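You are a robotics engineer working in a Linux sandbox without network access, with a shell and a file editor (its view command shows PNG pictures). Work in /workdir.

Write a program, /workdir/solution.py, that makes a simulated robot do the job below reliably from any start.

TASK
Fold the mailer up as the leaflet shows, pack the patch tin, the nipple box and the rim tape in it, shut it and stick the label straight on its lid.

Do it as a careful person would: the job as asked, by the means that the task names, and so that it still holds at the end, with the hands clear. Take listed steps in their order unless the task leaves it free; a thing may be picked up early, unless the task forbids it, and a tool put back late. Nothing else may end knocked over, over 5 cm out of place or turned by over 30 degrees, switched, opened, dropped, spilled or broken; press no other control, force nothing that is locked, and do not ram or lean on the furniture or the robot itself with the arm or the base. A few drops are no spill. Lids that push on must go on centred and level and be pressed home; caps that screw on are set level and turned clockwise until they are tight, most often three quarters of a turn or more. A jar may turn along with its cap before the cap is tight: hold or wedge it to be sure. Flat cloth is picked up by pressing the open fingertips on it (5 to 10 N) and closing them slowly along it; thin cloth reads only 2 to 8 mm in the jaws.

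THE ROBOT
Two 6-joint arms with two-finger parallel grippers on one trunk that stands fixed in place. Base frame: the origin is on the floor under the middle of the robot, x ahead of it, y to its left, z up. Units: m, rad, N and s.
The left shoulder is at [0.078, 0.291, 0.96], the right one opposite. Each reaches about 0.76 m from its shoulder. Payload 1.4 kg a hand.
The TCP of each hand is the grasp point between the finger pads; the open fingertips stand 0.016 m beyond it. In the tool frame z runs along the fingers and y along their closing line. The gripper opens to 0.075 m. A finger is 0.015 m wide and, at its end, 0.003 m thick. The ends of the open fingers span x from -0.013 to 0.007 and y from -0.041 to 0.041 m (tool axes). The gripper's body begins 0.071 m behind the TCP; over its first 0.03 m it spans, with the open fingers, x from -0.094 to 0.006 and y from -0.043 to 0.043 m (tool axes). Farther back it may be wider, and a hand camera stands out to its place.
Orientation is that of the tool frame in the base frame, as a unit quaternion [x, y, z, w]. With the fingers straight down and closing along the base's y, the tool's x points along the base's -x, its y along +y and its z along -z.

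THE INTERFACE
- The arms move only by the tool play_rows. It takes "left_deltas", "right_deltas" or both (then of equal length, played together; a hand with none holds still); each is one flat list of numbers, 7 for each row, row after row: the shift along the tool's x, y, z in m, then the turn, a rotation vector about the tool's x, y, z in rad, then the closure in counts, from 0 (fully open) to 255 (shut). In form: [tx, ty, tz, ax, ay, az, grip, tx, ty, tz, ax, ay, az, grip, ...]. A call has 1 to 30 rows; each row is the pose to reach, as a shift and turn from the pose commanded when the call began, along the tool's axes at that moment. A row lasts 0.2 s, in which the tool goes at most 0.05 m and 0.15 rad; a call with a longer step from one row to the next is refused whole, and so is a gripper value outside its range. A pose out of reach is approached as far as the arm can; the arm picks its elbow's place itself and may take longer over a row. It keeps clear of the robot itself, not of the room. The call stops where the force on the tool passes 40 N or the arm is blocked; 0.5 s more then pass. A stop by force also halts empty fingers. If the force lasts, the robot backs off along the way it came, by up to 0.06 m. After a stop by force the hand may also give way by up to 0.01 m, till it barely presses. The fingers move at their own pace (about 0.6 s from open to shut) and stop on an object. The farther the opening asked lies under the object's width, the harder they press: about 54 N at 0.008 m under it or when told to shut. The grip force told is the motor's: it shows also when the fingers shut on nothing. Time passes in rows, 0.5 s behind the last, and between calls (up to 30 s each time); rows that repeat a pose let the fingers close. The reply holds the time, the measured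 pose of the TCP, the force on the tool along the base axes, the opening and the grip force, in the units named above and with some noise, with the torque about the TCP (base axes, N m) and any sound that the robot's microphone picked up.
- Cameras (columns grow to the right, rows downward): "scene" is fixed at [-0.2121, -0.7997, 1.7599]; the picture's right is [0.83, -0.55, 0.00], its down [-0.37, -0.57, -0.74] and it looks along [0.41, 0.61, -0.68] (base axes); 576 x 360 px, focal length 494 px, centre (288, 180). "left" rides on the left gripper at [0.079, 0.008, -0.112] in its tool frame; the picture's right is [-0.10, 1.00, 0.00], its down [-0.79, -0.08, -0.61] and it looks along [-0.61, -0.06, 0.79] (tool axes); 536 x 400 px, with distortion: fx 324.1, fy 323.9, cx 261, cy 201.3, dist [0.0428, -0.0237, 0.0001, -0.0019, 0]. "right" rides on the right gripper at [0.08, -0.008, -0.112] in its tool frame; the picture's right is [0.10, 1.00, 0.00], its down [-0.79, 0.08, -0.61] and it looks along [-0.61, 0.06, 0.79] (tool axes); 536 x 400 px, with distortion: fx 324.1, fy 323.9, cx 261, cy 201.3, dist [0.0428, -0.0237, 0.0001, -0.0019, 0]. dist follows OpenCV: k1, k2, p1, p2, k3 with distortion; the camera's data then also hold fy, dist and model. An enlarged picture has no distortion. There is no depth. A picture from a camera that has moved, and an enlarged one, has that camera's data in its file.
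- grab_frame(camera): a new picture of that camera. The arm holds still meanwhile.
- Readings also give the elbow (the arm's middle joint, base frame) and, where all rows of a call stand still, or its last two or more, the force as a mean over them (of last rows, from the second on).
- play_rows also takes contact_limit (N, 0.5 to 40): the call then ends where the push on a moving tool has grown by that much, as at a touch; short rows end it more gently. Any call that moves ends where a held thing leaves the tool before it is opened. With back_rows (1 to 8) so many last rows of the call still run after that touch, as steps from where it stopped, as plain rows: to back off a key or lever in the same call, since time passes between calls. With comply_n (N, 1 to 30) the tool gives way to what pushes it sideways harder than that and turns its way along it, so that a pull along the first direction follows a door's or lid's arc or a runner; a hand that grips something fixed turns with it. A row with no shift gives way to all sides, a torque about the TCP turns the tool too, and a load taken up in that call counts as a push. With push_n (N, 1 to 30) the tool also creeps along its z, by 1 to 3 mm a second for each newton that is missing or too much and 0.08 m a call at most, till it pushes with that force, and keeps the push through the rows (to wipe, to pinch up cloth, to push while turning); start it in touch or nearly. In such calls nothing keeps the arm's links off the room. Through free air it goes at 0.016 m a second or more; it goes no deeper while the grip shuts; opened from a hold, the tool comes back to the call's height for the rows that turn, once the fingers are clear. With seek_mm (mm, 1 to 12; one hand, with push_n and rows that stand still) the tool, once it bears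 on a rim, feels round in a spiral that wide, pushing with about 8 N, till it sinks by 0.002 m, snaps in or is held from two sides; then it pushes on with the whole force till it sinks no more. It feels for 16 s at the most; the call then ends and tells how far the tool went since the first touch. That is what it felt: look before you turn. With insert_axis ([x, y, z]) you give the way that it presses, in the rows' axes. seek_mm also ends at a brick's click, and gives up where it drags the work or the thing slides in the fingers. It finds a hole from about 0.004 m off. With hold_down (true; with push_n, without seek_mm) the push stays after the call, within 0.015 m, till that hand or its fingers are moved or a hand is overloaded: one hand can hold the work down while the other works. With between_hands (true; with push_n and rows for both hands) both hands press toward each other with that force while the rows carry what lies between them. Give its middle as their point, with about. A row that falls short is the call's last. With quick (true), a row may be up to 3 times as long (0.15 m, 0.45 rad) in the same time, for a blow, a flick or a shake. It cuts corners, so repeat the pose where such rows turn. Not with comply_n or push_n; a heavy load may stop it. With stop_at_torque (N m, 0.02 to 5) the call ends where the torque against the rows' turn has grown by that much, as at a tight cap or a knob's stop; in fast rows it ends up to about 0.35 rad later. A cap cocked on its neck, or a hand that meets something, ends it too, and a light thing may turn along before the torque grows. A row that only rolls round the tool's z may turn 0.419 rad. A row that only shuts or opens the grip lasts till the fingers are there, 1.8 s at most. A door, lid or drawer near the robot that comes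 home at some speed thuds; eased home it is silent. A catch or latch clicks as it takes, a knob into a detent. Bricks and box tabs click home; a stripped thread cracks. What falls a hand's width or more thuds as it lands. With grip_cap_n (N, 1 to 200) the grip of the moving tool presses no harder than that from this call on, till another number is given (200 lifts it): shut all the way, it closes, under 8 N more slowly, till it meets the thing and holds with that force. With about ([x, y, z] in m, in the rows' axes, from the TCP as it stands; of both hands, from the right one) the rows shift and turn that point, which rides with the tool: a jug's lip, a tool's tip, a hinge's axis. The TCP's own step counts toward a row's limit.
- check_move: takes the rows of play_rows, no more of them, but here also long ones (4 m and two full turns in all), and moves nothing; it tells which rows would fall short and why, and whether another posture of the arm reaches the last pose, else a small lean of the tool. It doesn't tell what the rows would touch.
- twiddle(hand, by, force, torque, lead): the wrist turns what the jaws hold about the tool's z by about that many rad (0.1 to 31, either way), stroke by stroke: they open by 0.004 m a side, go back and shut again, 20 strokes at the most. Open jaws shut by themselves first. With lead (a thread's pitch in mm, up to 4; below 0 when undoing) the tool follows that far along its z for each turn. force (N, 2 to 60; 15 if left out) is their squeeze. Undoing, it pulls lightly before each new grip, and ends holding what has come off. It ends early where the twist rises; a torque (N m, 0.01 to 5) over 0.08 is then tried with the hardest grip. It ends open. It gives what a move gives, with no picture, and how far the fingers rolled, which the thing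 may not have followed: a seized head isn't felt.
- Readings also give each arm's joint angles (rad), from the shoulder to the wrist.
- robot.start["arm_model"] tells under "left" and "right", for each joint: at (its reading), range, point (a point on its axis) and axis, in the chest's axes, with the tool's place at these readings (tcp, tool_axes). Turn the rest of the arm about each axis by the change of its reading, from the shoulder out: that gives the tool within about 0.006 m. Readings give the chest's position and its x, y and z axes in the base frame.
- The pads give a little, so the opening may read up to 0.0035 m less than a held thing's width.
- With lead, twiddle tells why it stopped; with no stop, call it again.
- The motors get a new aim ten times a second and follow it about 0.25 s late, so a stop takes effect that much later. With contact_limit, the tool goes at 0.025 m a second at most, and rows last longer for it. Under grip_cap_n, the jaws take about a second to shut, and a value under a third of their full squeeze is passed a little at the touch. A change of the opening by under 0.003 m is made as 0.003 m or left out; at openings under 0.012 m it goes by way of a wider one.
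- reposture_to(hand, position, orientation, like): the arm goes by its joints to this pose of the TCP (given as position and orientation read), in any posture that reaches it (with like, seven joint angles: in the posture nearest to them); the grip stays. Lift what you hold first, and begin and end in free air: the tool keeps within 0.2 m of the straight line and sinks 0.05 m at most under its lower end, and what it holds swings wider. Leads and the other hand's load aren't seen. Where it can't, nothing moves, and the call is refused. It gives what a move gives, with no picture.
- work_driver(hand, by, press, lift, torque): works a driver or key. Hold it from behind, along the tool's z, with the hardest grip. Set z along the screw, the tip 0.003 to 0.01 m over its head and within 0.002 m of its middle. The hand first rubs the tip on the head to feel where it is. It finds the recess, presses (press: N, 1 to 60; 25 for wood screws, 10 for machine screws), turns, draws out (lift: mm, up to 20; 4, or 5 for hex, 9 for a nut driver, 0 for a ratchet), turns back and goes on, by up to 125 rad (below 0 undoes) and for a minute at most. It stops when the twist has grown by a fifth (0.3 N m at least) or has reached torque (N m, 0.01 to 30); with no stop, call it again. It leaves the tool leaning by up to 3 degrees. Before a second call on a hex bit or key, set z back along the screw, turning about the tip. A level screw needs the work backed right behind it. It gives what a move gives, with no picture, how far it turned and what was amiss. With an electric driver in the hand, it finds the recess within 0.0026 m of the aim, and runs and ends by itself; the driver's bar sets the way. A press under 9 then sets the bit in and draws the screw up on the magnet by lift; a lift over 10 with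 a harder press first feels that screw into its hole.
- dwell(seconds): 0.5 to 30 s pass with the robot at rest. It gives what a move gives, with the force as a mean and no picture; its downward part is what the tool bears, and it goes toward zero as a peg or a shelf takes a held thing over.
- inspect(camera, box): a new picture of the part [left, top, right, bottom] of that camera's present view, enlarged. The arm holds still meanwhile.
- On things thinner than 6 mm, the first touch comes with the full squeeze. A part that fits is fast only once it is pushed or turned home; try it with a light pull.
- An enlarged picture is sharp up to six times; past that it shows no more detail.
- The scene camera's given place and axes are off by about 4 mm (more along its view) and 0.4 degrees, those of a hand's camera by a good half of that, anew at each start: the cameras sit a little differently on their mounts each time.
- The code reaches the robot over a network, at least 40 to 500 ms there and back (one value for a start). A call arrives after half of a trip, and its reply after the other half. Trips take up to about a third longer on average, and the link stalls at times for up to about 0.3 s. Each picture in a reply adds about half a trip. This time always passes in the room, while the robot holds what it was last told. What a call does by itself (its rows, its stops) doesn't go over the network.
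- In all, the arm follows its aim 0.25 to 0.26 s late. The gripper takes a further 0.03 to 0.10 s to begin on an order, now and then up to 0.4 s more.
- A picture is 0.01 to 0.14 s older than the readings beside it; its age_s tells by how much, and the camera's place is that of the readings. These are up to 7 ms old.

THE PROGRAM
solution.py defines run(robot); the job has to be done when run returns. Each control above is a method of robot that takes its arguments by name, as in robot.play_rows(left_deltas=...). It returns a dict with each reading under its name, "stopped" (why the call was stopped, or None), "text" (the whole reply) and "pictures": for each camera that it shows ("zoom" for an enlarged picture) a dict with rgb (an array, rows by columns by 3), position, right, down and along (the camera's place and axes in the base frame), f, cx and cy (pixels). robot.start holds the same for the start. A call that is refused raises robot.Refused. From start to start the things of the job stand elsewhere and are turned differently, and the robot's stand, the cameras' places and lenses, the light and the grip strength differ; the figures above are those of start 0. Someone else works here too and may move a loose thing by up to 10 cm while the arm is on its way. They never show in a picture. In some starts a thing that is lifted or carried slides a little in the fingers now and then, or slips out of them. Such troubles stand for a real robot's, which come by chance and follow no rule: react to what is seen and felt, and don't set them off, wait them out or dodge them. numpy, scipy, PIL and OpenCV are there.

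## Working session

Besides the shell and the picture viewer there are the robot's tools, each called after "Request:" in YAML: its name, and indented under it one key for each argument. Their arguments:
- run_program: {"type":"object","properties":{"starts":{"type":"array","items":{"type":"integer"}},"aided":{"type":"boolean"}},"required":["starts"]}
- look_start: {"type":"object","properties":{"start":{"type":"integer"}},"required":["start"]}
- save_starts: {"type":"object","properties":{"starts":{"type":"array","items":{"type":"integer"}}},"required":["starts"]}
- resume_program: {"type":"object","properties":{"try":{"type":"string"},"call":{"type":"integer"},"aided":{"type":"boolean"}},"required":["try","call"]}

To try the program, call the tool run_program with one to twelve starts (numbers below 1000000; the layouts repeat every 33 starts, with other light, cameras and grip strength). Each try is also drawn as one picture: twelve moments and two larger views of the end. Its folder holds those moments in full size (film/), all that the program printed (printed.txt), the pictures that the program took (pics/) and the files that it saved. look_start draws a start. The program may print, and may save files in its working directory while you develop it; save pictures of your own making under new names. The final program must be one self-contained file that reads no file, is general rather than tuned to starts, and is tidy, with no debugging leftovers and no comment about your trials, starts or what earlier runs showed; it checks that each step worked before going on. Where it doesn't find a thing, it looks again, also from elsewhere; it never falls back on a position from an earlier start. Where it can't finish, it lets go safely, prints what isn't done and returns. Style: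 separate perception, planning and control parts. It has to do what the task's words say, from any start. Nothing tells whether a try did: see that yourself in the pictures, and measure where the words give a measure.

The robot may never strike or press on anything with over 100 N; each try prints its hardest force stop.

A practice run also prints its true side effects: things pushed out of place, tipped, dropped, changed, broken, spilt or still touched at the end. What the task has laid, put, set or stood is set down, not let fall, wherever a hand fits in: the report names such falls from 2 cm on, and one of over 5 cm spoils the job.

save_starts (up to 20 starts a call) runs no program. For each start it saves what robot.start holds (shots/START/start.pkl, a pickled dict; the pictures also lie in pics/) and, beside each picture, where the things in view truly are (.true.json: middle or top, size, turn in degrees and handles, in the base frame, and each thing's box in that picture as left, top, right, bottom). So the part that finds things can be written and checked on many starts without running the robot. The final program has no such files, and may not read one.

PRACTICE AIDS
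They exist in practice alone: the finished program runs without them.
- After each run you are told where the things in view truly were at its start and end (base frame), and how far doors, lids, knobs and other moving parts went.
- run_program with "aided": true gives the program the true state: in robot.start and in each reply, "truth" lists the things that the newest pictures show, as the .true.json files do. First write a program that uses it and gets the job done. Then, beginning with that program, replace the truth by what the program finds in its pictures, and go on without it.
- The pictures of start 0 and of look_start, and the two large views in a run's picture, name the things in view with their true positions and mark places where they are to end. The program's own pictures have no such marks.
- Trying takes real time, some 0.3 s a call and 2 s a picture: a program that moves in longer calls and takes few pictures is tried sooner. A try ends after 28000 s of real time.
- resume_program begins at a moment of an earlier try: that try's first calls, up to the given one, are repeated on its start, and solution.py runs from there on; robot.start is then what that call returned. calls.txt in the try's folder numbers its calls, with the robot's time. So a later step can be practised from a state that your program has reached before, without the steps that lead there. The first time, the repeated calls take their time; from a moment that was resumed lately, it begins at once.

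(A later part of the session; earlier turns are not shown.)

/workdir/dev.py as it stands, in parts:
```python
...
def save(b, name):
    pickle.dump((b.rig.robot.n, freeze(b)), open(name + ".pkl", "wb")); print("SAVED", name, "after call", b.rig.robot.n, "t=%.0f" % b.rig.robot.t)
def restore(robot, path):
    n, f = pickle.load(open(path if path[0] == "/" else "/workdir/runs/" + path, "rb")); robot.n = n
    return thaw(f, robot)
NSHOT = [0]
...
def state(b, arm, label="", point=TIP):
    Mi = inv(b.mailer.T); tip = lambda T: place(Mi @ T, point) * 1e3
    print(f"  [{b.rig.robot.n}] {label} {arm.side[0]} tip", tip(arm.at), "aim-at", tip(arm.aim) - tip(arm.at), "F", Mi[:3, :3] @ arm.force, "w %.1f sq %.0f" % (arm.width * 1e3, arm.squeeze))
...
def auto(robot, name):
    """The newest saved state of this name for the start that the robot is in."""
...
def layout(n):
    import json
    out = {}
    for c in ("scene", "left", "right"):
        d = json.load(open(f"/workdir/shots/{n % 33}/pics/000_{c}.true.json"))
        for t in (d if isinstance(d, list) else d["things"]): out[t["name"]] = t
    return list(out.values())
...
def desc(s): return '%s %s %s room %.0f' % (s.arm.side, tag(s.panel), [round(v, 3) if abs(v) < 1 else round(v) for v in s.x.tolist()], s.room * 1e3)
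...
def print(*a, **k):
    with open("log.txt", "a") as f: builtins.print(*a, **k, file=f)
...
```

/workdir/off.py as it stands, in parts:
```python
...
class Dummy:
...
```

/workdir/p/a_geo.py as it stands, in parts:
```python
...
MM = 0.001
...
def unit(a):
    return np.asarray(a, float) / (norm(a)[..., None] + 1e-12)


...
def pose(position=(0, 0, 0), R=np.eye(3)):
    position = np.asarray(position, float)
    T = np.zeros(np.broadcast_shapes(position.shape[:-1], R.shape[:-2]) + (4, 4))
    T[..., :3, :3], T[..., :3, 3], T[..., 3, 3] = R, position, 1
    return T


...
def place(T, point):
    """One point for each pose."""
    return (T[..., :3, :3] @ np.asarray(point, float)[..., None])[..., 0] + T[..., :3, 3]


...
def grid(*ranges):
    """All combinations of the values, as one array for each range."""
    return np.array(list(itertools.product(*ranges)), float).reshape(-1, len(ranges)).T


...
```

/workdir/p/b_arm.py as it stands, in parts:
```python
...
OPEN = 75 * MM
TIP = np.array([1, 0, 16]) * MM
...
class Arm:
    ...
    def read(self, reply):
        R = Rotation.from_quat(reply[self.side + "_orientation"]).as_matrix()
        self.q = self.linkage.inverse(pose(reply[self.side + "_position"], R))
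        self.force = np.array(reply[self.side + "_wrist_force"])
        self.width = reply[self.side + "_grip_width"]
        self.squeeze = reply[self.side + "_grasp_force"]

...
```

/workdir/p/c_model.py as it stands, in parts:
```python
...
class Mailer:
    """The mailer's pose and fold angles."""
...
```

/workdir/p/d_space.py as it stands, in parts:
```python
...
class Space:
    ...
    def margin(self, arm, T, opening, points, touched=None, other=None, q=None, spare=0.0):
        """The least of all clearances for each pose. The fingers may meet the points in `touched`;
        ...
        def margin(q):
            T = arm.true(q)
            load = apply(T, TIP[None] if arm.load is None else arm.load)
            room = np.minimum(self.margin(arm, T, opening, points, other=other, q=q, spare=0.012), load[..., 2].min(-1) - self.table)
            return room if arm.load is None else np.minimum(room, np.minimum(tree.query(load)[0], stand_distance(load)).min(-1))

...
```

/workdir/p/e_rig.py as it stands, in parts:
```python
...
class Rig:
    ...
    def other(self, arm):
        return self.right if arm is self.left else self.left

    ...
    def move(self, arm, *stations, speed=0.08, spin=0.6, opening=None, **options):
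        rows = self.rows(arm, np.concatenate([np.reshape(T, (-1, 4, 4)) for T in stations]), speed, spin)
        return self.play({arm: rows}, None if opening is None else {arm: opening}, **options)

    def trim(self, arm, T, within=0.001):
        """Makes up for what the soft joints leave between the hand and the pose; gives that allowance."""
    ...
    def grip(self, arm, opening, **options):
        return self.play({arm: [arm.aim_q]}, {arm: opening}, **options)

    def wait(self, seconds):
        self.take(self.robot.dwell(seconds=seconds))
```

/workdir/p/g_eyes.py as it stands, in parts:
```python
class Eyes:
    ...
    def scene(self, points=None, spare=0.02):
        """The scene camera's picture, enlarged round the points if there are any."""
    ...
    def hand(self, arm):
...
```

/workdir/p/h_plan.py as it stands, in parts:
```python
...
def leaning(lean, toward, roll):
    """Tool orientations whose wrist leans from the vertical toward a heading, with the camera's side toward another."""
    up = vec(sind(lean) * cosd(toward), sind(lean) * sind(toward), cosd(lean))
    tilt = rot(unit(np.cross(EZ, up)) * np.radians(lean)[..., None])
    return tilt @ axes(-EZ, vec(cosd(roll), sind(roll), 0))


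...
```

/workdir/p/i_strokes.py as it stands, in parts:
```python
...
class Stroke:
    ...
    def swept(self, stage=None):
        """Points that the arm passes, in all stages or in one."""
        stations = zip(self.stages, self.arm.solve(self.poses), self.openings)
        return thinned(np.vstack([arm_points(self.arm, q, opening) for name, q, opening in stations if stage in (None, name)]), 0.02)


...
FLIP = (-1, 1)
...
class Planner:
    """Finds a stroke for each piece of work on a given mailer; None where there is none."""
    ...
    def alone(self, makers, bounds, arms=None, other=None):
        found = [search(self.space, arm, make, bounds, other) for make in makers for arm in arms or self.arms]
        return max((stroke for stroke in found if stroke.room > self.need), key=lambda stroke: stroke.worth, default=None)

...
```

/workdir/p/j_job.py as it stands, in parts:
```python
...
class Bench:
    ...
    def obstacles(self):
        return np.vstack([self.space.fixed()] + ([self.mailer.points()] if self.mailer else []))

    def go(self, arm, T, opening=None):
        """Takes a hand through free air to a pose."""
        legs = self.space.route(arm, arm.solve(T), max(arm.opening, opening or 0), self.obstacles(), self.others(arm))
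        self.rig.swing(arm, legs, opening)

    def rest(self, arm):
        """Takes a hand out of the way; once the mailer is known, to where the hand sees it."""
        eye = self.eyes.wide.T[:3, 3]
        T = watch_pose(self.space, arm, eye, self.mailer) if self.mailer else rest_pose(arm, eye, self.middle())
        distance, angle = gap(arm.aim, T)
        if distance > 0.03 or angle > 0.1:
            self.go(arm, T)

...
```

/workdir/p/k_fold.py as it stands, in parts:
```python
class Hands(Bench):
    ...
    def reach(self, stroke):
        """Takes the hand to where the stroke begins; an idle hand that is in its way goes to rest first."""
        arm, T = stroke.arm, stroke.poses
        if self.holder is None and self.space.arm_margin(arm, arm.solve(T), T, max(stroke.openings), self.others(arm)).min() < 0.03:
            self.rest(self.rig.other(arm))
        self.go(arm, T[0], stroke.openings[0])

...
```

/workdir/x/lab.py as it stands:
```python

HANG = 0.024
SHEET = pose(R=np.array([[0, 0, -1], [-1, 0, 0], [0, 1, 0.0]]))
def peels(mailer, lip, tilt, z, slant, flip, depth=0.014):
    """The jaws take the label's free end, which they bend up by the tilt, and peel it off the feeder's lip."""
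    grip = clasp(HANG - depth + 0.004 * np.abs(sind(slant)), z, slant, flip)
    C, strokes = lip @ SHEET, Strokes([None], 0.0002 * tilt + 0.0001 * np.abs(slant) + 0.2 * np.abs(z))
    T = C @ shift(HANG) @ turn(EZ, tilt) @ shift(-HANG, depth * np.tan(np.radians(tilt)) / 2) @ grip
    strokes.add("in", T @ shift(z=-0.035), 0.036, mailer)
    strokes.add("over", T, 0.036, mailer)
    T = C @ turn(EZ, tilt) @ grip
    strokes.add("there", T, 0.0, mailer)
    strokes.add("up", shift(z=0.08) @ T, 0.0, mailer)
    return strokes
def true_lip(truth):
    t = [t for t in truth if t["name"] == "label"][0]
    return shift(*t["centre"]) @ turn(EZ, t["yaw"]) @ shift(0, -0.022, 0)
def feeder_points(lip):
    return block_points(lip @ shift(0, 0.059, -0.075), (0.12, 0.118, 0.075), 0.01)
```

```bash
cd /workdir && sed -n 1,270p p/i_strokes.py
```

```text
class Strokes:
    """Candidates for one piece of work by one hand: the same stations, each with its stage of the work,
    the opening and the mailer's shape there, but with other hand poses."""

    def __init__(self, touched, cost=0.0):
        self.touched, self.cost = touched, cost
        self.stations = []

    def add(self, stage, T, opening, shape):
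        self.stations.append((stage, T, opening, shape))

    def clearances(self, space, arm, other, floor):
        """Each candidate's least clearance; one that falls under the floor is not followed further."""
        least = np.where(self.cost + np.zeros(len(self.stations[0][1])) < 1, 1.0, -1.0)
        for _, T, opening, shape in self.stations[::4] + self.stations[2::4] + self.stations[1::2]:
            alive = least > floor
            least[~alive] -= 0.001
            if alive.any():
                touched, card = shape.parted(self.touched)
                points = np.vstack([space.fixed(), card[card[:, 2] > space.table + 0.005]])
                least[alive] = np.minimum(least[alive], space.margin(arm, T[alive], opening, points, touched, other))
        return least


class Stroke:
    """The candidate that was picked."""

    def __init__(self, arm, strokes, index, room, worth):
        self.arm, self.room, self.worth, self.panel, self.hold = arm, room, worth, strokes.touched[0], None
        self.stages, poses, self.openings, self.shapes = zip(*strokes.stations)
        self.poses = np.array([T[index] for T in poses])

    def __getitem__(self, stage):
        return self.poses[[name == stage for name in self.stages]]

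    def shapes_in(self, stage):
        return [shape for name, shape in zip(self.stages, self.shapes) if name == stage]

    def opening(self, stage):
        return self.openings[self.stages.index(stage)]

    def swept(self, stage=None):
        """Points that the arm passes, in all stages or in one."""
        stations = zip(self.stages, self.arm.solve(self.poses), self.openings)
        return thinned(np.vstack([arm_points(self.arm, q, opening) for name, q, opening in stations if stage in (None, name)]), 0.02)


def search(space, arm, make, bounds, other=None):
    """The stroke with the most room for its cost that `make` gives for values within the bounds.
    `other` are the points that the other arm takes up, if it is at work."""
    random, (low, high) = np.random.default_rng(0), np.array(bounds, float).T
    x, floor = random.uniform(low, high, (700, len(low))), -0.004
    for spread in (0.12, 0.06, 0.03, 0.0):
        strokes = make(*x.T)
        room = strokes.clearances(space, arm, other, floor)
        worth = np.minimum(room, 0.016) - strokes.cost + np.minimum(room - 0.006, 0) * 3
        order = np.argsort(-worth)
        stroke, floor = Stroke(arm, strokes, order[0], room[order[0]], worth[order[0]]), max(floor, min(room[order[:6]].min() - 0.002, 0.006))
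        stroke.x, stroke.strokes, stroke.index = x[order[0]], strokes, order[0]
        if room.max() < -0.045:
            break
        x = x[np.tile(order[:6], 20)]
        x[6:] = np.clip(x[6:] + spread * (high - low) * random.normal(size=x[6:].shape), low, high)
    return stroke


def course(mailer, *changes, step=12):
    """The shapes on the mailer's way through the changes of its angles."""
    shapes = [mailer]
    for change in changes:
        start = shapes[-1]
        count = int(np.ceil(max(abs(value - start[name]) for name, value in change.items()) / step))
        shapes += [start.bent({name: start[name] + (value - start[name]) * k / count for name, value in change.items()})
                   for k in range(1, count + 1)]
    return shapes


def thinned(points, cell):
    return points[np.unique(np.round(points / cell).astype(int), axis=0, return_index=True)[1]]


def clasp(x, z, slant, flip):
    """The tool in a panel's frame, with the tips at (x, z) on both faces; it comes in over the free end,
    slanted toward the panel's z by so many degrees. The sign of `flip` tells which way round it is."""
    back = vec(cosd(slant), 0, sind(slant))
    R = axes(-back, np.where(flip < 0, -1, 1)[..., None] * np.cross(back, EY))
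    return pose(vec(x, 0, z) - R @ TIP, R)


def prod(x, y, tilt, aside, z, slant, flip):
    """The tool in a crease's frame, closing across the crease. A point at the fingers' ends, `aside` of their middle,
    is at (x, y, z), and the tool stands like a panel that is folded by `tilt`."""
    return shift(x, y, 0) @ turn(EZ, tilt) @ shift(5.5 * MM * np.abs(sind(slant)), -aside, 0) @ clasp(0, z, slant, flip)


def tilted(mailer, right, back, roll):
    """Tool orientations that lean by so many degrees to the mailer's right and back."""
    return mailer.T[:3, :3] @ leaning(np.hypot(right, back), np.degrees(np.arctan2(back, right)), roll)


def free_edge(name):
    return 69 * MM if kind(name) == "inner" else PANELS[name].length


def pinches(mailer, name, lift, z, slant, flip):
    """One fingertip stands by the crease of a lying panel, the other at its free edge, and the hand rolls over the first."""
    length = free_edge(name) * cosd(mailer[name])
    span = min(OPEN, length + 3 * MM)
    level, C = 90 - np.degrees(CARD / span), mailer.crease(name)
    strokes = Strokes([name], np.abs(slant) * 0.0004 + np.abs(z) * 0.02 + (name == "front") * (np.abs(z) < 0.026))
    stations = [("in", 0.006, 0.02 + free_edge(name) * sind(mailer[name] + 12), 0), ("down", 0.006, 0, 0), ("down", 0, 0, 0)]
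    stations += [("roll", 0, 0, roll) for roll in np.linspace(0, lift, 5)] + [("out", 0.006, 0.04, lift)]
    for stage, x, y, roll in stations:
        T = C @ prod(length - span + x, CARD / 2 + y, level + roll, span / 2, z, slant, flip)
        strokes.add(stage, T, span, mailer.bent({name: mailer[name] + roll}))
    return strokes


def turnings(mailer, name, ahead, there, back, along, slant, flip, depth=0.022):
    """The jaws go over a panel's cut edge (so far along it), shut, lead the card through the shapes `there` and `back`,
    and leave. They come in turned `ahead` of the panel, so that its edge lies on one finger and its face under the other."""
    index = np.flatnonzero((RIM_PANEL == list(PANELS).index(name)) & (RIM_CREASE < 0))
    index = index[(along * (len(index) - 1)).astype(int)]
    rim, outward, way = RIM_POINT[index][:, [0, 2]], RIM_OUTWARD[index][:, [0, 2]], vec(cosd(slant), sind(slant))
    tips = rim - depth * way
    pad = [tips + up * way + across * way[:, ::-1] * [1, -1] for up in (-0.004, 0.6 * depth) for across in (-0.008, 0.008)]
    good = (dot(way, outward) > 0.45) & inside(PANELS[name].shape, np.array(pad)).all(0) & (tips[:, 0] > 0.018)
    strokes, grip, edge = Strokes([name], 1.0 * ~good), clasp(*tips.T, slant, flip), rim[:, 0]
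    opening = 0.018 + depth * np.tan(np.radians(abs(ahead))) if ahead else 0.03
    T = mailer.frame(name) @ shift(edge) @ turn(EZ, ahead) @ shift(-edge, (edge - tips[:, 0]) * np.tan(np.radians(ahead)) / 2) @ grip
    strokes.add("in", T @ shift(z=-depth - 0.015), opening, mailer)
    strokes.add("over", T, opening, mailer)
    for stage, shape in [("there", shape) for shape in there] + [("back", shape) for shape in back]:
        T = shape.frame(name) @ grip
        strokes.add(stage, T, CARD, shape)
    strokes.add("open", T, 0.036, shape)
    strokes.add("out", T @ shift(z=-depth - 0.015), 0.036, shape)
    return strokes


def against(F, outline, T, opening=0.0):
    """The poses T, shifted square to a panel till a finger just touches its outer face;
    also the fingers' points in the panel's frame, with a height of -1 where they are beside it."""
    up, side, share = grid(np.arange(0, 0.06, 0.004), SIDES, (0, 0.5, 1))
    across = side * (opening / 2 + 0.003 + np.maximum(0.17 * up, 0.33 * up - 0.0045))
    local = apply(inv(F) @ T, vec(0.0065 - share * (0.011 + up), across, TIP[2] - up))
    local[..., 1] = np.where(inside(outline, local[..., [0, 2]]), local[..., 1], -1)
    depth = np.maximum(local[..., 1].max(-1), -0.003) + CARD / 2
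    return pose(-depth[:, None] * F[..., :3, 1]) @ T, local - (depth[:, None, None] - CARD / 2) * EY


def sweeps(shapes, name, reaches, z, *leans, foot=None):
    """The shut fingers go behind a panel, push on its outer face through the shapes and let it spring back.
    The leans are the tool's (to the right, to the back, roll) at first, and their change on the way. Where it leans over
    the panel, the fingers bear on the free edge. Where the panel stands on a wall that could give way, they slide down
    to that wall's `foot`, which draws the wall shut."""
    first, change, length = np.array(leans[:3]), np.array(leans[3:]), PANELS[name].length
    strokes = Strokes([name], norm(change.T) * 0.00003 + (name == "front") * (np.abs(z) < 0.026))
    stations = [("there", *pair) for pair in zip(np.linspace(0, 1, len(shapes)), shapes)]
    stations += [("back", *station[1:]) for station in stations[-2::-1] if station[2][name] > sprung(shapes[-1][name]) - 22]
    for stage, share, shape in stations:
        F, R, reach = shape.frame(name), tilted(shape, *(first + share * change)), np.interp(share, (0, 0.6, 1), reaches)
        back = -R[..., 2] @ F[:3, :3]
        ahead = np.degrees(np.arctan2(back[:, 1], back[:, 0])).clip(0) * (foot is None)
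        strokes.cost = strokes.cost + 0.00003 * ahead + (ahead > 70)
        if foot is not None:
            height = np.interp(shape[name], (0, 65, 125), (0.012, 0.02, 0.004)) if stage == "there" else 0.005
            z = foot - np.sign(foot) * (height + np.abs(R[:, 2, :2]) @ [0.0055, 0.003])
        F = F @ shift(length) @ turn(EZ, ahead) @ shift(-length)
        T, fingers = against(F, PANELS[name].shape, pose(place(F, vec(reach, 0, z)) - R @ TIP, R))
        if foot is not None and stage == "there":
            above = np.abs(fingers[..., 2] - z[:, None])
            lever = np.where(fingers[..., 1] > -0.002 - 0.1 * above, above / fingers[..., 0].clip(0.005), 0).max(1)
            strokes.cost = strokes.cost + 0.02 * (lever * max(-cosd(shape[name]), 0.4) - 0.25).clip(0)
        if not share:
            under = pose(-0.009 * F[:, :3, 1]) @ T
            strokes.add("in", pose((length - reach + 0.012) * F[:, :3, 0]) @ under, 0.0, shape)
            strokes.add("under", under, 0.0, shape)
        strokes.add(stage, T, 0.0, shape)
    return strokes


def rolled(side, outer, over):
    """The angles of a side wall whose top and inner wall are bent over by so much together."""
    return {("outer", side): outer, ("top", side): over / 2, ("inner", side): over / 2}


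def tipped(mailer, side, angle=7):
    """The mailer raised at one side, about the other side's lower edge."""
    edge = shift(-side * PANELS["base"].length)
    changes = {("outer", -side): max(angle, mailer["outer", -side]), ("outer", side): -3}
    return mailer.bent(changes, mailer.T @ edge @ turn(EY, -side * angle) @ inv(edge))


def outer_face(mailer, C, name, reach):
    """Where a panel's outer face is, so far from its crease, in the cross-section that a crease's frame C has."""
    return place(inv(C) @ mailer.frame(name), [reach, -CARD / 2, 0])[:2]


def rolls(mailer, side, z, slant, flip):
    """The shut fingers go under the side panel, lift the inner wall and carry it over the outer wall. On the way they open,
    so that one comes to stand behind the outer wall; then they go down to the tabs and close the two walls on each other.
    A side panel that lies on the table is first raised by tipping the mailer."""
    name, C = ("inner", side), mailer.crease(("outer", side))
    strokes = Strokes([name] + [(part, side) for part in ("top", "outer", "front ear", "back ear")], np.abs(slant) * 0.0001 + np.abs(z) * 0.05)
    raised, bent = mailer["outer", side], mailer["top", side] + mailer[name]

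    def add(stage, corner, tilt, opening, aside, shape):
        strokes.add(stage, C @ prod(*corner, tilt, aside, z, slant, flip), opening, shape)

    def face(shape, reach):
        return outer_face(shape, C, name, reach)

    if raised < 25:
        start = tipped(mailer, side) if face(mailer, free_edge(name))[1] < 0.025 else mailer
        edge = face(start, free_edge(name))
        add("in", (edge[0] + 0.012, 0.008), 52, 0.0, 0.003, start)
        add("under", (edge[0] - 0.3 * edge[1] - 0.012, 0.008), 52, 0.0, 0.003, start)
    for outer, over in ((14, 8), (22, 22), (32, 38), (45, 52), (58, 62), (70, 70), (80, 80), (87, 95)):
        over = max(over, min(bent, 110))
        shape, tilt, opening = mailer.bent(rolled(side, outer, over)), np.interp(outer, (30, 70), (52, 62)), np.interp(outer, (45, 68), (0, 0.05))
        way = max(outer + over, tilt + 10)
        corner = face(shape, free_edge(name)) - 0.036 * vec(cosd(way), sind(way))
        if outer > min(raised, 80) - 13:
            if not strokes.stations:
                add("in", corner + 0.045 * vec(cosd(tilt), sind(tilt)), tilt, opening, opening / 2 + 0.003, mailer)
            add("lift" if outer < 20 else "over", corner, tilt, opening, opening / 2 + 0.003, shape)
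    for over, reach, tilt in ((115, 0.034, 64), (135, 0.038, 70), (148, 0.048, 80), (156, 0.065, 89), (178, 0.06, 90)):
        shape = mailer.bent(rolled(side, 90, over))
        corner = face(shape, reach)
        opening = (CARD / 2 - corner[0]) / sind(tilt)
        add("over" if over < 170 else "home", corner, tilt, opening, opening / 2, shape)
    strokes.add("out", shift(z=0.075) @ strokes.stations[-1][1], 0.024, shape)
    return strokes


def crimps(mailer, name, angle, z, slant, flip):
    """The open jaws come from the side, behind a wing. One finger pushes it forward and over, till the other stands
    behind the lid; then they close the wing on the lid as far as the angle."""
    C, strokes = mailer.crease(name), Strokes([name, "lid", "flap"], np.abs(z) * 0.1)
    for fold in [mailer[name] - 12] + [fold for fold in (60, 82, 104, 124, 143, angle) if fold > mailer[name]]:
        x, y = outer_face(mailer.bent({name: fold}), C, name, 0.043)
        opening = y + CARD / 2 + np.interp(fold, (40, 104, 130), (0.025, 0.007, 0))
        T = C @ prod(x, y, 0, opening / 2 + 0.003 * (fold < 90), z, slant, flip)
        if not strokes.stations:
            strokes.add("in", T @ shift(z=-0.04), opening, mailer)
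        strokes.add("over", T, opening, mailer.bent({name: max(fold, mailer[name])}))
    strokes.add("out", T @ shift(z=-0.085), 0.058, mailer.bent({name: sprung(angle) - 3}))
    return strokes


def tucks(mailer, z, slant, flip):
    """One fingertip leads the creased flap down and the lid with it, till the other comes to bear on the lid. Together they
    take the flap in behind the front wall. Then the first lets go and the second pushes the lid shut."""
    C, strokes = mailer.crease("lid"), Strokes(["lid", "flap"], np.abs(z) * 0.2 + np.abs(slant) * 0.0002)
    for lid, flap, tilt in ((0, 0, 0), (12, 68, 0), (20, 84, 0), (27, 100, -3), (33, 117, -5), (49, 117, 11), (65, 117, 27)):
        shape = mailer.bent({"lid": max(lid, mailer["lid"]), "flap": max(flap, mailer["flap"])})
        corner, normal = outer_face(shape, C, "flap", 0.04), vec(-sind(shape["lid"]), cosd(shape["lid"]))
        opening = min(0.06, (normal @ corner + CARD / 2) / cosd(shape["lid"] - tilt) + 0.0004 * (117 - flap))
        T = C @ prod(*corner, tilt, opening / 2, z, slant, flip)
        if not lid:
            strokes.add("in", shift(z=0.03) @ T, opening, mailer)
        strokes.add("over" if flap < 100 else "pinch", T, opening, shape)
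    reach = (corner + opening * vec(sind(tilt), -cosd(tilt))) @ vec(cosd(lid), sind(lid))
    for lid, flap, tilt, opening in ((67, 104, 14, 0.054), (70, 102, 5, 0.068), (80, 96, 0, 0.068), (90, 90, 0, 0.068)):
        shape = mailer.bent({"lid": lid, "flap": flap})
        T = C @ prod(*outer_face(shape, C, "lid", reach), tilt, -opening / 2, z, slant, flip)
        strokes.add("shut", T, opening, shape)
```

```bash
cd /workdir && sed -n 270,500p p/i_strokes.py
```

```text
        strokes.add("shut", T, opening, shape)
    strokes.add("out", shift(z=0.04) @ T, opening, shape)
    return strokes


def carries(mailer, spare, goal, spins, spin, along, slant, lean, tilt):
    """The jaws take a spare across its sides, turned by one of the `spins` from its x, and set it down at the goal, where they
    close along x and the hand leans toward -y. They may lean aside as they take it, and tilt it on an edge as they set it down."""
    spin = spin if spare.round else np.array(spins)[(spin / 360 * len(spins)).astype(int) % len(spins)]
    width = np.where(spin % 180 == 0, *spare.size[:2])
    R = axes(vec(0, sind(slant), -cosd(slant)), -EY)
    height = 0.004 + 0.0055 * sind(slant) + width / 2 * np.abs(sind(lean))
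    grip, wide = shift(z=height) @ pose(vec(0, along, 0) - R @ TIP, R), min(OPEN, spare.size[1 if spins == (90, 270) else 0] + 0.018)
    pick = spare.T @ turn(EZ, spin) @ shift(z=height) @ turn(EY, lean) @ shift(z=-height) @ grip
    edge = shift(np.sign(tilt) * width / 2)
    down = goal @ edge @ turn(EY, tilt) @ inv(edge) @ grip
    nudge, rise = pose(spare.nudge * goal[:3, 1]), shift(z=0.095)
    strokes = Strokes([None], 0.0003 * np.abs(lean) + 0.00015 * np.abs(tilt) + 0.2 * np.abs(along) + 0.0003 * (slant - 35).clip(0))
    for stage, T, opening in (("in", shift(z=0.045) @ pick, wide), ("pick", pick, wide), ("lift", rise @ pick, width.max()),
                              ("above", pose(-0.04 * goal[:3, 1]) @ rise @ down, width.max()), ("down", rise @ nudge @ down, width.max()),
                              ("down", shift(z=0.05) @ nudge @ down, width.max()), ("down", shift(z=0.004) @ nudge @ down, width.max()),
                              ("set", down, width.max() + 0.005), ("out", rise @ down, width.max() + 0.005)):
        strokes.add(stage, T, opening, mailer)
    return strokes


def grips(mailer, wall, shapes, z, slant, flip):
    """The jaws take the front wall or a finished side wall from above and keep it through the shapes."""
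    single = wall == "front"
    touched = [wall] if single else [(part, wall[1]) for part in ("outer", "top", "inner", "front ear", "back ear")]
    strokes = Strokes(touched, np.abs(slant) * 0.0001 + ((np.abs(z) < 0.028) if single else (np.abs(z) > 0.04)))
    grip = shift(y=0 if single else PANELS["top", 1].length / 2) @ clasp(0.048, z, slant, flip)
    strokes.add("in", mailer.frame(wall) @ shift(0.04) @ grip, 0.036, mailer)
    strokes.add("over", mailer.frame(wall) @ grip, 0.036, mailer)
    for shape in shapes:
        strokes.add("there", shape.frame(wall) @ grip, 0.01, shape)
    strokes.add("out", shape.frame(wall) @ shift(0.04) @ grip, 0.036, shape)
    return strokes


def presses(shapes, x, y, way, slant, flip, opening=0.07):
    """Both open fingertips come down on card that lies flat, either side of (x, y), and stay on it through the shapes."""
    lying = [name for name in PANELS if all(abs(shape[crease]) < 3 for shape in shapes for crease in lineage(name))]
    spot = shift(x, y, CARD / 2) @ turn(EZ, way)
    soles = apply(spot, grid((-0.045, -0.033, 0.033, 0.045), (-0.012, 0.012), [0]).T)
    borne = np.any([inside(PANELS[name].shape, apply(inv(PANELS[name].flat), soles)[..., [0, 2]]) for name in lying], 0).all(1)
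    local = spot @ turn(EX, 90) @ prod(0, 0, 90, 0, 0, slant, flip)
    strokes = Strokes(["base"], ~borne + 0.03 * np.hypot(x, y) + np.abs(slant) * 0.0002)
    strokes.add("in", shift(z=0.04) @ shapes[0].T @ local, opening, shapes[0])
    for shape in shapes:
        strokes.add("down", shape.T @ local, opening, shape)
    return strokes


def holds(shapes, line, x, y, *rest):
    """Presses that keep the mailer in place; the nearer to the line of a push (a point and a way), the better."""
    strokes = presses(shapes, x, y, *rest)
    if line:
        strokes.cost = strokes.cost + 0.1 * np.abs(np.cross(vec(x, y, 0) - line[0], line[1])[:, 2])
    return strokes


class Slide:
    """Plans how the mailer slides over the table between the things. A place is (x, y, heading)."""

    def __init__(self, mailer, space):
        self.things = cKDTree(space.fixed())
        self.shape = thinned(mailer.bent({}, np.eye(4)).points(), 0.02)
        self.start, self.height = np.r_[mailer.T[:2, 3], heading(mailer.T)], mailer.T[2, 3]
        self.nearest = space.front + (0.045 if mailer["front"] > 60 else 0.06)

    def poses(self, places):
        return shift(places[..., 0], places[..., 1], self.height) @ turn(EZ, places[..., 2])

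    def lack(self, places, points, wanted=0.02):
        """How much clearance points in the mailer's frame lack at each place."""
        return (wanted - self.things.query(apply(self.poses(places), points), distance_upper_bound=wanted)[0].min(-1, initial=1)).clip(0)

    def places(self, wish, hands):
        """Free places, those nearest to the wish first; `hands` are the points that the hands will pass at the wished one."""
        places = wish + grid(np.arange(-3, 8) * 0.015, np.arange(-9, 10) * 0.02, np.arange(-7, 8) * 4).T
        places, hands = places[places[:, 0] > self.nearest], apply(inv(self.poses(wish)), hands[hands[:, 2] < self.height + 0.13])
        cost = (((places - wish) / [0.02, 0.04, 8]) ** 2).sum(1) + (self.lack(places, self.shape) / 0.006) ** 4
        return places[np.argsort(cost + (self.lack(places, hands) / 0.004) ** 2)]

    def way(self, goal):
        """Poses from the start to the goal."""
        vias = (self.start + goal) / 2 + grid(np.arange(-3, 4) * 0.02, np.arange(-4, 5) * 0.02, np.arange(-2, 3) * 12).T
        ways = np.concatenate([np.linspace(self.start, vias, 6, False, axis=1), np.linspace(vias, goal, 7, axis=1)], 1)
        length = norm(np.diff(ways, axis=1) * [1, 1, 0.004]).sum(1)
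        return self.poses(ways[np.argmin(length + 1000 * (self.lack(ways, self.shape) ** 2).mean(1) + (vias[:, 0] < self.nearest))])


def first(results):
    return next((result for result in results if result), None)


FLIP = (-1, 1)
BACK_EARS, FRONT_EARS = ([(name, -side) for side in SIDES] for name in ("back ear", "front ear"))


class Planner:
    """Finds a stroke for each piece of work on a given mailer; None where there is none."""

    def __init__(self, space, arms):
        self.space, self.arms, self.need = space, arms, 0.004

    def own(self, name):
        """The arm on a side panel's side, or both for a panel in the middle."""
        return self.arms if isinstance(name, str) else [arm for arm in self.arms if arm.sign == -name[1]]

    def alone(self, makers, bounds, arms=None, other=None):
        found = [search(self.space, arm, make, bounds, other) for make in makers for arm in arms or self.arms]
        return max((stroke for stroke in found if stroke.room > self.need), key=lambda stroke: stroke.worth, default=None)

    def with_hold(self, makers, bounds, arms, pushes=False):
        """A stroke, and in its `hold` a press by the other hand that keeps the mailer in place meanwhile."""
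        found = []
        for stroke in filter(None, (self.alone(makers, bounds, [arm]) for arm in arms)):
            tips = place(inv(stroke.shapes[0].T) @ stroke.poses, TIP)
            line = (tips[2], unit((tips[2] - tips[1]) * [1, 1, 0])) if pushes else None
            stroke.hold = self.alone([partial(holds, stroke.shapes[::3], line)], [(-0.19, 0.19), (-0.06, 0.12), (0, 180), (-45, 45), FLIP],
                                     [arm for arm in self.arms if arm is not stroke.arm], stroke.swept())
            found += [stroke] if stroke.hold else []
        return max(found, key=lambda stroke: stroke.worth + stroke.hold.worth, default=None)

    def shove(self, mailer, way):
        return self.alone([partial(presses, [mailer.bent({}, T) for T in way])], [(-0.04, 0.04), (-0.015, 0.015), (0, 180), (-45, 45), FLIP])

    def pinch(self, mailer, name):
        half = 0.065 if name == "front" else 0.008 if kind(name) == "inner" else 0.012
        return first(self.alone([partial(pinches, mailer, name, lift)], [(-half, half), (-most, most), FLIP], self.own(name))
                     for most, lift in ((10, 55), (10, 45), (20, 45)))

    def front_sweep(self, mailer):
        return self.with_hold([partial(sweeps, course(mailer, {"front": 149}), "front", [0.054] * 3)],
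                              [(-0.06, 0.06), (-25, 25), (-35, 0), (-180, 180), (0, 0), (-10, 25), (0, 0)], self.arms, True)

    def leads(self, mailer, name, ways):
        """Each way is an angle ahead and the changes there and back."""
        makers = []
        for ahead, there, back in ways:
            shapes = course(mailer.bent({name: mailer[name] + ahead}), *there)
            makers.append(partial(turnings, mailer, name, ahead, shapes, course(shapes[-1], *back)))
        return self.alone(makers, [(0, 1), (-100, 100), FLIP], self.own(name))

    def carry(self, mailer, way):
        """Slides the mailer along by its front wall."""
        shapes = [mailer.bent({"front": 90}, T) for T in way]
        return self.alone([partial(turnings, mailer, "front", 0, shapes, shapes[-1:])], [(0, 1), (-45, 45), FLIP])

    def back_lift(self, mailer, ear):
        """Leads the back wall up by its ear."""
        return first(self.leads(mailer, ear, [(20, [{"back": top, ear: last}], [{"back": 0.55 * top - 3}]) for last in (35, 55)])
                     for top in (92, 80, 70, 60) if 0.5 * top > mailer["back"] + 7)

    def back_fold(self, mailer, ear):
        """Leads the back wall on, far past upright; its ear is bent straight so that it passes over the side panel."""
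        there = [{"back": 95, ear: 5}, {"back": 146, ear: -20}]
        return self.leads(mailer, ear, [(ahead, there, [{"back": 84, ear: 0}]) for ahead in (-min(20, mailer[ear]), 0)])

    def front_start(self, mailer):
        """The pinch of the front wall, if the sweep can follow it."""
        return self.front_sweep(mailer.bent({"front": 25})) and self.pinch(mailer, "front")

    def back_start(self, mailer):
        """The pinch of a back ear by which the back wall can then be raised and folded."""
        return first(self.back_fold(mailer.bent({"back": 45, ear: 31}), ear) and self.back_lift(mailer.bent({ear: 21}), ear)
                     and self.pinch(mailer, ear) for ear in BACK_EARS)

    def ear_sweep(self, mailer, ear):
        low = min(PANELS[ear].low, PANELS[ear].high, key=lambda z: place(mailer.frame(ear), z * EZ)[2])
        shapes, side = course(mailer, {ear: 65}, {ear: 145, PANELS[ear].parent: 89}), ear[1]
        return self.with_hold([partial(sweeps, shapes, ear, (0.04, 0.036, 0.042), foot=low + np.sign(low) * 0.0035)],
                              [(0, 0), sorted((0, 50 * side)), (-45, 30), (-180, 180), sorted((-45 * side, 20 * side)), (-50, 30), (-90, 90)],
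                              self.own(ear))

    def roll(self, mailer, side):
        """The roll of a side wall. The other hand holds the finished wall; or else the wall that leans out more, upright."""
        ear, wall = ("back ear", -side), ("outer", -side) if mailer["inner", -side] > 80 else "front"
        by_ear = wall == "front" and mailer["back"] < min(84, mailer["front"])
        upright = mailer.bent({"back": 92} if by_ear else {wall: 90})
        shapes = [upright, tipped(upright, side), upright.bent(rolled(side, 90, 180))]
        make, bounds = ((partial(turnings, mailer, ear, 0, shapes, shapes[-1:]), [(0, 1), (-130, 130), FLIP]) if by_ear else
                        (partial(grips, mailer, wall, shapes), [(-0.07, 0.07), (-45, 45), FLIP]))
        return self.paired(partial(self.alone, [partial(rolls, upright, side)], [(-0.03, 0.03), (-40, 40), FLIP], self.own(("outer", side))),
                           partial(self.alone, [make], bounds, self.own(ear)))

    @staticmethod
    def paired(work, hold):
        """A stroke and its hold, each found with the other in mind."""
        found = []
        for holding in (hold(), None):
            stroke = work(holding and holding.swept("there"))
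            if stroke:
                stroke.hold = hold(stroke.swept())
                found += [stroke] if stroke.hold else []
        return max(found, key=lambda stroke: stroke.worth + stroke.hold.worth, default=None)

    def braced(self, mailer, work, arm):
        """The stroke that `work` finds for an arm, while the other hand holds the finished box by a wall."""
        helper, = (other for other in self.arms if other is not arm)
        walls = [partial(grips, mailer, wall, [mailer.bent({wall: 90})]) for wall in ("front", ("outer", -helper.sign))]
        return self.paired(partial(work, [arm]), partial(self.alone, walls, [(-0.07, 0.07), (-50, 50), FLIP], [helper]))

    def wing_fold(self, mailer, wing):
        shapes = course(mailer, {wing: 96})
        make = partial(turnings, mailer, wing, 0, shapes, course(shapes[-1], {wing: 52}))
        return self.braced(mailer, partial(self.alone, [make], [(0, 1), (-100, 100), FLIP]), *self.own(wing))

    def crimp(self, mailer, wing, angle):
        work = partial(self.alone, [partial(crimps, mailer, wing, angle)], [(-0.015, 0.015), (-60, 60), FLIP])
        return self.braced(mailer, work, *self.own(wing))

    def flap_fold(self, mailer):
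        """The lid is leaned back meanwhile, so that the wrist can follow."""
        shapes = course(mailer, {"flap": 106, "lid": -20})
        make = partial(turnings, mailer, "flap", 0, shapes, course(shapes[-1], {"flap": 58, "lid": 0}))
        return first(self.braced(mailer, partial(self.alone, [make], [(0, 1), (-75, 75), FLIP]), arm) for arm in self.arms)

    def tuck(self, mailer):
        return self.alone([partial(tucks, mailer)], [(-0.03, 0.03), (-35, 35), FLIP])

    def move_spare(self, mailer, spare, goal, spins):
        return self.alone([partial(carries, mailer, spare, goal, spins)], [(0, 360), (-0.008, 0.008) if not spare.round else (0, 0), (0, 55), (-12, 12), (-13, 13)])

    def pack(self, mailer, spare):
        """The lid gives way easily, so the hand may graze it."""
        return self.move_spare(mailer.bent({"lid": mailer["lid"] - 7}), spare, mailer.T @ spare.slot, (spare.spin, spare.spin + 180))
```

```bash
cd /workdir && cat b.sh off.py t_c.py | head -70; cat > x/m1.py <<'EOF'
exec(open('/workdir/x/lab.py').read())
def lshot(b, label, P, arm=None, w=0.09):
    NSHOT[0] += 1
    v = b.eyes.hand(arm) if arm else b.eyes.scene(P[None], w)
    cv2.imwrite(f"s{NSHOT[0]:02d}_{label}.png", v.rgb[:, :, ::-1])
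    t = [t for t in b.rig.robot.last if t["name"] == "label"]
    if not arm: print("  ", label, [(t["centre"], t["yaw"], t["tilt"], t["foot_top_z"]) for t in t])
    return t[0] if t else None

@guarded
def run(robot):
    b = auto(robot, "cal"); rig = b.rig; L, R = rig.arms
    lip = true_lip(layout(b.start_no)); b.space.things["feeder"] = feeder_points(lip); P = lip[:3, 3]
    way = lambda y, z: pose(place(pose(R=lip[:3, :3]), [0, y * MM, z * MM]))
    real = b.mailer
    for n, zc in enumerate((0.04, -0.04)):
        b.mailer = real
        s = b.planner.alone([partial(peels, b.mailer, lip)], [(10, 30), (zc, zc), (-20, 20), FLIP], [R]); print(desc(s))
        A, B = s.arm, rig.other(s.arm)
        if not n:
            lean, toward, roll, d = grid((10, 25, 40, 55), np.arange(0, 360, 30), np.arange(0, 360, 30), (0.26, 0.3))
            Rr = leaning(lean, toward, roll); sight = Rr @ unit([-0.5, 0, 0.87]); T = pose(P + [0, 0, 0.0] - sight * d[:, None] - Rr @ B.mount[:3, 3], Rr)
            ok = b.space.margin(B, T, OPEN, b.obstacles(), other=s.swept()) > 0.03
            b.rest(B)
        b.reach(s)
        if not n: b.go(B, T[ok][np.argmax(np.abs(sight[ok] @ lip[:3, 0]))], OPEN)
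        b.mailer = Mailer(lip)
        def both(name): state(b, A, name); lshot(b, name, place(A.at, TIP), B); return lshot(b, name, place(A.at, TIP))
        rig.trim(A, s["in"][0], 0.001)
        rig.move(A, s["over"], speed=0.03); rig.trim(A, s["over"][0])
        rig.move(A, s["there"], speed=0.015, opening=0, grip_cap_n=20); rig.wait(1); both("shut")
        for y, z in ((2, 6), (5, 12), (9, 20), (14, 30), (20, 42), (26, 56), (32, 70), (38, 90)):
            rig.move(A, way(y, z) @ s["there"][0], speed=0.015); t = both("up%d" % z)
            if A.force[2] < -13: break
        else:
            save(b, "peeled"); return
        rig.move(A, s["there"][0], speed=0.02); rig.grip(A, 0.036); rig.move(A, s["over"], s["in"], speed=0.03); both("free")
EOF
./b.sh x/m1.py
```

```text
#!/bin/bash
cd /workdir; cat p/[a-y]_*.py dev.py "$@" > solution.py; python3 -m py_compile solution.py
import glob, pickle, sys, time, json
for f in sorted(glob.glob("/workdir/p/[a-y]_*.py")): exec(open(f).read())
np.set_printoptions(precision=3, suppress=True, linewidth=200)
class Dummy:
    def __init__(s, n=3): s.start = pickle.load(open(f'/workdir/shots/{n}/start.pkl', 'rb')); s.n = 0
exec(open('/workdir/dev.py').read()); del print; np.set_printoptions(precision=3)
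import tools
def pic(p): return View(tools.load(p))
def truth_of(n):
    out={}
    for c in ('scene','left','right'):
        d=json.load(open(f'/workdir/shots/{n}/pics/000_{c}.true.json'))
        for t in (d if isinstance(d,list) else d['things']): out[t['name']]=t
    return list(out.values())
exec(open('/workdir/off.py').read())
b=restore(Dummy(),'028_start3/placed.pkl'); L,R=b.rig.arms; b.space.things={}
for a in (L,R): a.aim_q=a.solve(pose([0.22,0.42*a.sign,0.99],axes(-EZ,-EX)))
def M(x,y,yaw,ang={}): return Mailer(shift(x,y,0.7315)@turn(EZ,yaw-90.)).bent(ang)
POSES=[(0.36,0,0),(0.38,0,0),(0.33,0.05,-12),(0.36,0.09,3),(0.37,0.05,6),(0.35,0.04,-9)]
def why(options,arms=None,top=2):
    for arm in arms or (L,R):
        res=[]
        for st in options:
            tot=np.ones(len(st.stations[0][1])); parts=[]
            for stage,T,op,sh in st.stations:
                q=arm.solve(T); card=sh.parted(st.touched)[1]; card=card[card[:,2]>0.735]
                p=np.stack([arm.linkage.room(q)*0.12,b.space.own_margin(arm,q,T,op),b.space.arm_margin(arm,q,T,op,card),b.space.arm_margin(arm,q,T,op,sh.parted(st.touched)[0],False)]); parts.append(p)
            parts=np.array(parts); tot=parts.min((0,1))
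            for i in np.argsort(-tot)[:top]: res.append((tot[i],st,i,parts[:,:,i]))
        for t,st,i,p in sorted(res,key=lambda r:-r[0])[:top]:
            k,j=np.unravel_index(p.argmin(),p.shape); q=arm.solve(st.stations[k][1][i]); lim=np.minimum(q-arm.linkage.limits[:,0],arm.linkage.limits[:,1]-q); lim[2]=min(lim[2],(q[2]-.25)/2); lim[4]-=.15
            print('    ',arm.side,tag(st.touched[0]),(np.array([g[i] for g in st.grips])).round() if hasattr(st,'grips') else i,'%.0f'%(t*1e3),['joint%d'%lim.argmin(),'table/stand','card','touched'][j],'at',st.stations[k][0],show(st.stations[k][3])[12:], '| mins',(p.min(0)*1e3).round())
b.planner=PL=Planner(b.space,b.rig.arms); b.space.front=0.2
def say(f,*a):
    t0=time.time(); s=f(*a)
    print('  ',desc(s) if s else 'none','| '+desc(s.hold) if s and s.hold else '','%.1fs'%(time.time()-t0)); return s
def near(st,i,arm):
    for stage,T,op,sh in st.stations:
        best=(9,)
        for n in PANELS:
            if n in st.touched: continue
            P=sh.parted([n])[0]; P=P[P[:,2]>0.735]
            if not len(P): continue
            l=apply(inv(T[i]),P); d=np.minimum(body_distance(l,op),finger_distance(l,op)); k=d.argmin()
            if d[k]<best[0]: best=(d[k],tag(n),(l[k]*1e3).round(),(place(inv(sh.T),P[k])*1e3).round())
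        print(stage,'%.0f'%(best[0]*1e3),best[1:],'tip',(place(inv(sh.T)@T[i],TIP)*1e3).round())
def why(make,bounds,arm,other=None):
    s=search(b.space,arm,make,bounds,other); explain(s,other); return s
def explain(s,other=None):
    arm=s.arm; rows=[]
    for stage,T,op,sh in zip(s.stages,s.poses,s.openings,s.shapes):
        q=arm.solve(T); lim=np.minimum(q-arm.linkage.limits[:,0],arm.linkage.limits[:,1]-q); lim[2]=min(lim[2],(q[2]-.25)/2); lim[4]-=.15
        c=[(arm.linkage.room(q)*0.12-1e-6,'joint%d'%lim.argmin()),(b.space.own_margin(arm,q,T,op),'own')]
        for n in PANELS:
            P=sh.parted([n])[0]; t=n in s.strokes.touched; P=P if t else P[P[:,2]>0.735]
            if len(P): c.append((b.space.arm_margin(arm,q,T,op,P,not t),tag(n)))
        for n,P in b.space.things.items(): c.append((b.space.arm_margin(arm,q,T,op,P),n))
        if other is not None: c.append((b.space.arm_margin(arm,q,T,op,other)-0.018,'other'))
        c.sort(); rows+=[(v,f'{n}@{stage}{len(rows)//2}') for v,n in c[:2]]
    seen={}
    for v,n in sorted(rows): seen.setdefault(n.split('@')[0],f'{n} {v*1e3:.0f}')
    print('   ',desc(s),'cost %.3f'%np.broadcast_to(s.strokes.cost,len(s.strokes.stations[0][1]))[s.index],list(seen.values())[:4])
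```

Request:
resume_program:
  try: "039_start23"
  call: 40
  aided: true

```text
start 23: the program ran to its end; ended at 74 s after 2 calls; force stops 0; side effects: none; picture: runs/057_start23/film.png
truly, at the start (base frame, m): mailer middle [0.489, -0.052, 0.731], turned -136.0 degrees; patch tin middle [0.436, -0.384, 0.742], turned 79.0 degrees; mailer inside top [0.491, -0.055, 0.733], turned -136.0 degrees; nipple box middle [0.506, -0.402, 0.742], turned 70.0 degrees; rim tape middle [0.576, -0.425, 0.742], turned 75.0 degrees; label middle [0.48, 0.232, 0.805], turned -82.0 degrees; blue nipple driver middle [0.512, 0.44, 0.796], turned -90.0 degrees; rim plug middle [0.367, 0.426, 0.752], turned -90.0 degrees; rim plug middle [0.403, 0.426, 0.752], turned -90.0 degrees; rim plug middle [0.367, 0.462, 0.752], turned -90.0 degrees; rim plug middle [0.403, 0.462, 0.752], turned -90.0 degrees; rim plug middle [0.367, 0.498, 0.752], turned -90.0 degrees; rim plug middle [0.403, 0.498, 0.752], turned -90.0 degrees; plug rack middle [0.385, 0.48, 0.741], turned -90.0 degrees; rim plug middle [0.367, 0.534, 0.752], turned -90.0 degrees; rim plug middle [0.403, 0.534, 0.752], turned -90.0 degrees
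truly, at the end (base frame, m): mailer middle [0.489, -0.052, 0.731], turned -136.0 degrees; patch tin middle [0.436, -0.384, 0.742], turned 79.0 degrees; mailer inside top [0.491, -0.055, 0.733], turned -136.0 degrees; nipple box middle [0.506, -0.402, 0.742], turned 70.0 degrees; rim tape middle [0.576, -0.425, 0.742], turned 75.0 degrees; label middle [0.48, 0.232, 0.805], turned -82.0 degrees; label feeder middle [0.516, 0.237, 0.767], turned -82.0 degrees; blue nipple driver middle [0.512, 0.44, 0.796], turned -90.0 degrees; mailer left front ear middle [0.505, 0.09, 0.731], turned to -0.0 degrees (shut 90.0, open 0.0); driver holder middle [0.51, 0.44, 0.753], turned -90.0 degrees; plug rack middle [0.385, 0.48, 0.741], turned -90.0 degrees; mailer front wall middle [0.425, 0.015, 0.731], turned to 0.0 degrees (shut 90.0, open 0.0); mailer left outer wall middle [0.579, 0.034, 0.731], turned to -0.0 degrees (shut 90.0, open 0.0); mailer left wall top middle [0.608, 0.061, 0.731], turned to 0.0 degrees (shut 90.0, open 0.0); mailer left inner wall middle [0.636, 0.088, 0.731], turned to 0.0 degrees (shut 90.0, open 0.0); mailer right front ear middle [0.346, -0.062, 0.731], turned to -0.0 degrees (shut 90.0, open 0.0)
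truly, parts that move: mailer right inner wall turns from 90 (shut) to 0 (open) degrees: 0 at the start, 0 to 0 on the way, 0 at the end; mailer right wall top turns from 90 (shut) to 0 (open) degrees: 0 at the start, 0 to 0 on the way, 0 at the end; mailer left front ear turns from 90 (shut) to 0 (open) degrees: -0 at the start, -0 to -0 on the way, -0 at the end; mailer right outer wall turns from 90 (shut) to 0 (open) degrees: -0 at the start, -0 to -0 on the way, -0 at the end; mailer right back ear turns from 90 (shut) to 0 (open) degrees: 0 at the start, 0 to 0 on the way, 0 at the end; mailer front wall turns from 90 (shut) to 0 (open) degrees: 0 at the start, 0 to 0 on the way, 0 at the end; mailer right front ear turns from 90 (shut) to 0 (open) degrees: -0 at the start, -0 to -0 on the way, -0 at the end; mailer left outer wall turns from 90 (shut) to 0 (open) degrees: -0 at the start, -0 to -0 on the way, -0 at the end
FAILED ValueError('attempt to get argmax of an empty sequence')
real 6 s, cpu 2 s
```

```bash
cd /workdir && cat runs/057_start23/log.txt | head -3; python3 - <<'EOF'
import re
s=open('x/m1.py').read()
s=s.replace("if not n: b.go(B, T[ok]","if not n and ok.any(): b.go(B, T[ok]")
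s=s.replace("lshot(b, name, place(A.at, TIP), B); return","lshot(b, name, place(A.at, TIP), A); return")
open('x/m1.py','w').write(s)
EOF
cat > t_h.py <<'EOF'
exec(open('/workdir/off.py').read()); exec(open('/workdir/x/lab.py').read())
b=restore(Dummy(),'039_start23/cal.pkl'); L,R=b.rig.arms; b.planner=Planner(b.space,b.rig.arms)
b.space.front=0.2
lip = true_lip(layout(23)); b.space.things["feeder"] = feeder_points(lip)
for zc in (0.04,-0.04):
  for a in (L,R):
    s = b.planner.alone([partial(peels, b.mailer, lip)], [(10, 30), (zc, zc), (-20, 20), FLIP], [a]); print(zc, s and desc(s))
EOF
python3 t_h.py; ./b.sh x/m1.py
```

```text
from /workdir/runs/039_start23/cal.pkl
right None [12, 0.04, -2, 0.255] room 10
Traceback (most recent call last):
0.04 left None [11, 0.04, -20, 1] room 11
0.04 right None [12, 0.04, -2, 0.255] room 10
-0.04 left None [10, -0.04, -9, 0.665] room 11
-0.04 right None [10, -0.04, -6, 0.565] room 10
```

Request:
resume_program:
  try: "039_start23"
  call: 40
  aided: true

```text
start 23: the program ran to its end; ended at 98 s after 32 calls; force stops 0; side effects: none; picture: runs/058_start23/film.png
truly, at the start (base frame, m): mailer middle [0.489, -0.052, 0.731], turned -136.0 degrees; patch tin middle [0.436, -0.384, 0.742], turned 79.0 degrees; mailer inside top [0.491, -0.055, 0.733], turned -136.0 degrees; nipple box middle [0.506, -0.402, 0.742], turned 70.0 degrees; rim tape middle [0.576, -0.425, 0.742], turned 75.0 degrees; label middle [0.48, 0.232, 0.805], turned -82.0 degrees; blue nipple driver middle [0.512, 0.44, 0.796], turned -90.0 degrees; rim plug middle [0.367, 0.426, 0.752], turned -90.0 degrees; rim plug middle [0.403, 0.426, 0.752], turned -90.0 degrees; rim plug middle [0.367, 0.462, 0.752], turned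 -90.0 degrees; rim plug middle [0.403, 0.462, 0.752], turned -90.0 degrees; rim plug middle [0.367, 0.498, 0.752], turned -90.0 degrees; rim plug middle [0.403, 0.498, 0.752], turned -90.0 degrees; plug rack middle [0.385, 0.48, 0.741], turned -90.0 degrees; rim plug middle [0.367, 0.534, 0.752], turned -90.0 degrees; rim plug middle [0.403, 0.534, 0.752], turned -90.0 degrees
truly, at the end (base frame, m): mailer middle [0.489, -0.052, 0.731], turned -136.0 degrees; patch tin middle [0.436, -0.384, 0.742], turned 79.0 degrees; mailer inside top [0.491, -0.055, 0.733], turned -136.0 degrees; nipple box middle [0.506, -0.402, 0.742], turned 70.0 degrees; rim tape middle [0.576, -0.425, 0.742], turned 75.0 degrees; label middle [0.479, 0.227, 0.806], turned -79.0 degrees; label feeder middle [0.515, 0.235, 0.767], turned -80.0 degrees; blue nipple driver middle [0.512, 0.44, 0.796], turned -90.0 degrees; rim plug middle [0.367, 0.426, 0.752], turned -90.0 degrees; driver holder middle [0.51, 0.44, 0.753], turned -90.0 degrees; rim plug middle [0.403, 0.462, 0.752], turned -90.0 degrees; mailer left front ear middle [0.505, 0.09, 0.731], turned to -0.0 degrees (shut 90.0, open 0.0); rim plug middle [0.367, 0.462, 0.752], turned -90.0 degrees; plug rack middle [0.385, 0.48, 0.741], turned -90.0 degrees; rim plug middle [0.403, 0.498, 0.752], turned -90.0 degrees; mailer front wall middle [0.425, 0.015, 0.731], turned to 0.0 degrees (shut 90.0, open 0.0)
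truly, parts that move: mailer right inner wall turns from 90 (shut) to 0 (open) degrees: 0 at the start, 0 to 0 on the way, 0 at the end; mailer right wall top turns from 90 (shut) to 0 (open) degrees: 0 at the start, 0 to 0 on the way, 0 at the end; mailer left front ear turns from 90 (shut) to 0 (open) degrees: -0 at the start, -0 to -0 on the way, -0 at the end; mailer right outer wall turns from 90 (shut) to 0 (open) degrees: -0 at the start, -0 to -0 on the way, -0 at the end; mailer right back ear turns from 90 (shut) to 0 (open) degrees: 0 at the start, 0 to 0 on the way, 0 at the end; mailer front wall turns from 90 (shut) to 0 (open) degrees: 0 at the start, 0 to 0 on the way, 0 at the end; mailer right front ear turns from 90 (shut) to 0 (open) degrees: -0 at the start, -0 to -0 on the way, -0 at the end; mailer left outer wall turns from 90 (shut) to 0 (open) degrees: -0 at the start, -0 to -0 on the way, -0 at the end
FAILED Stopped('stopped in row 6 (right hand): the held thing left the tool; the commanded pose is now the measured one')
real 34 s, cpu 3 s
```

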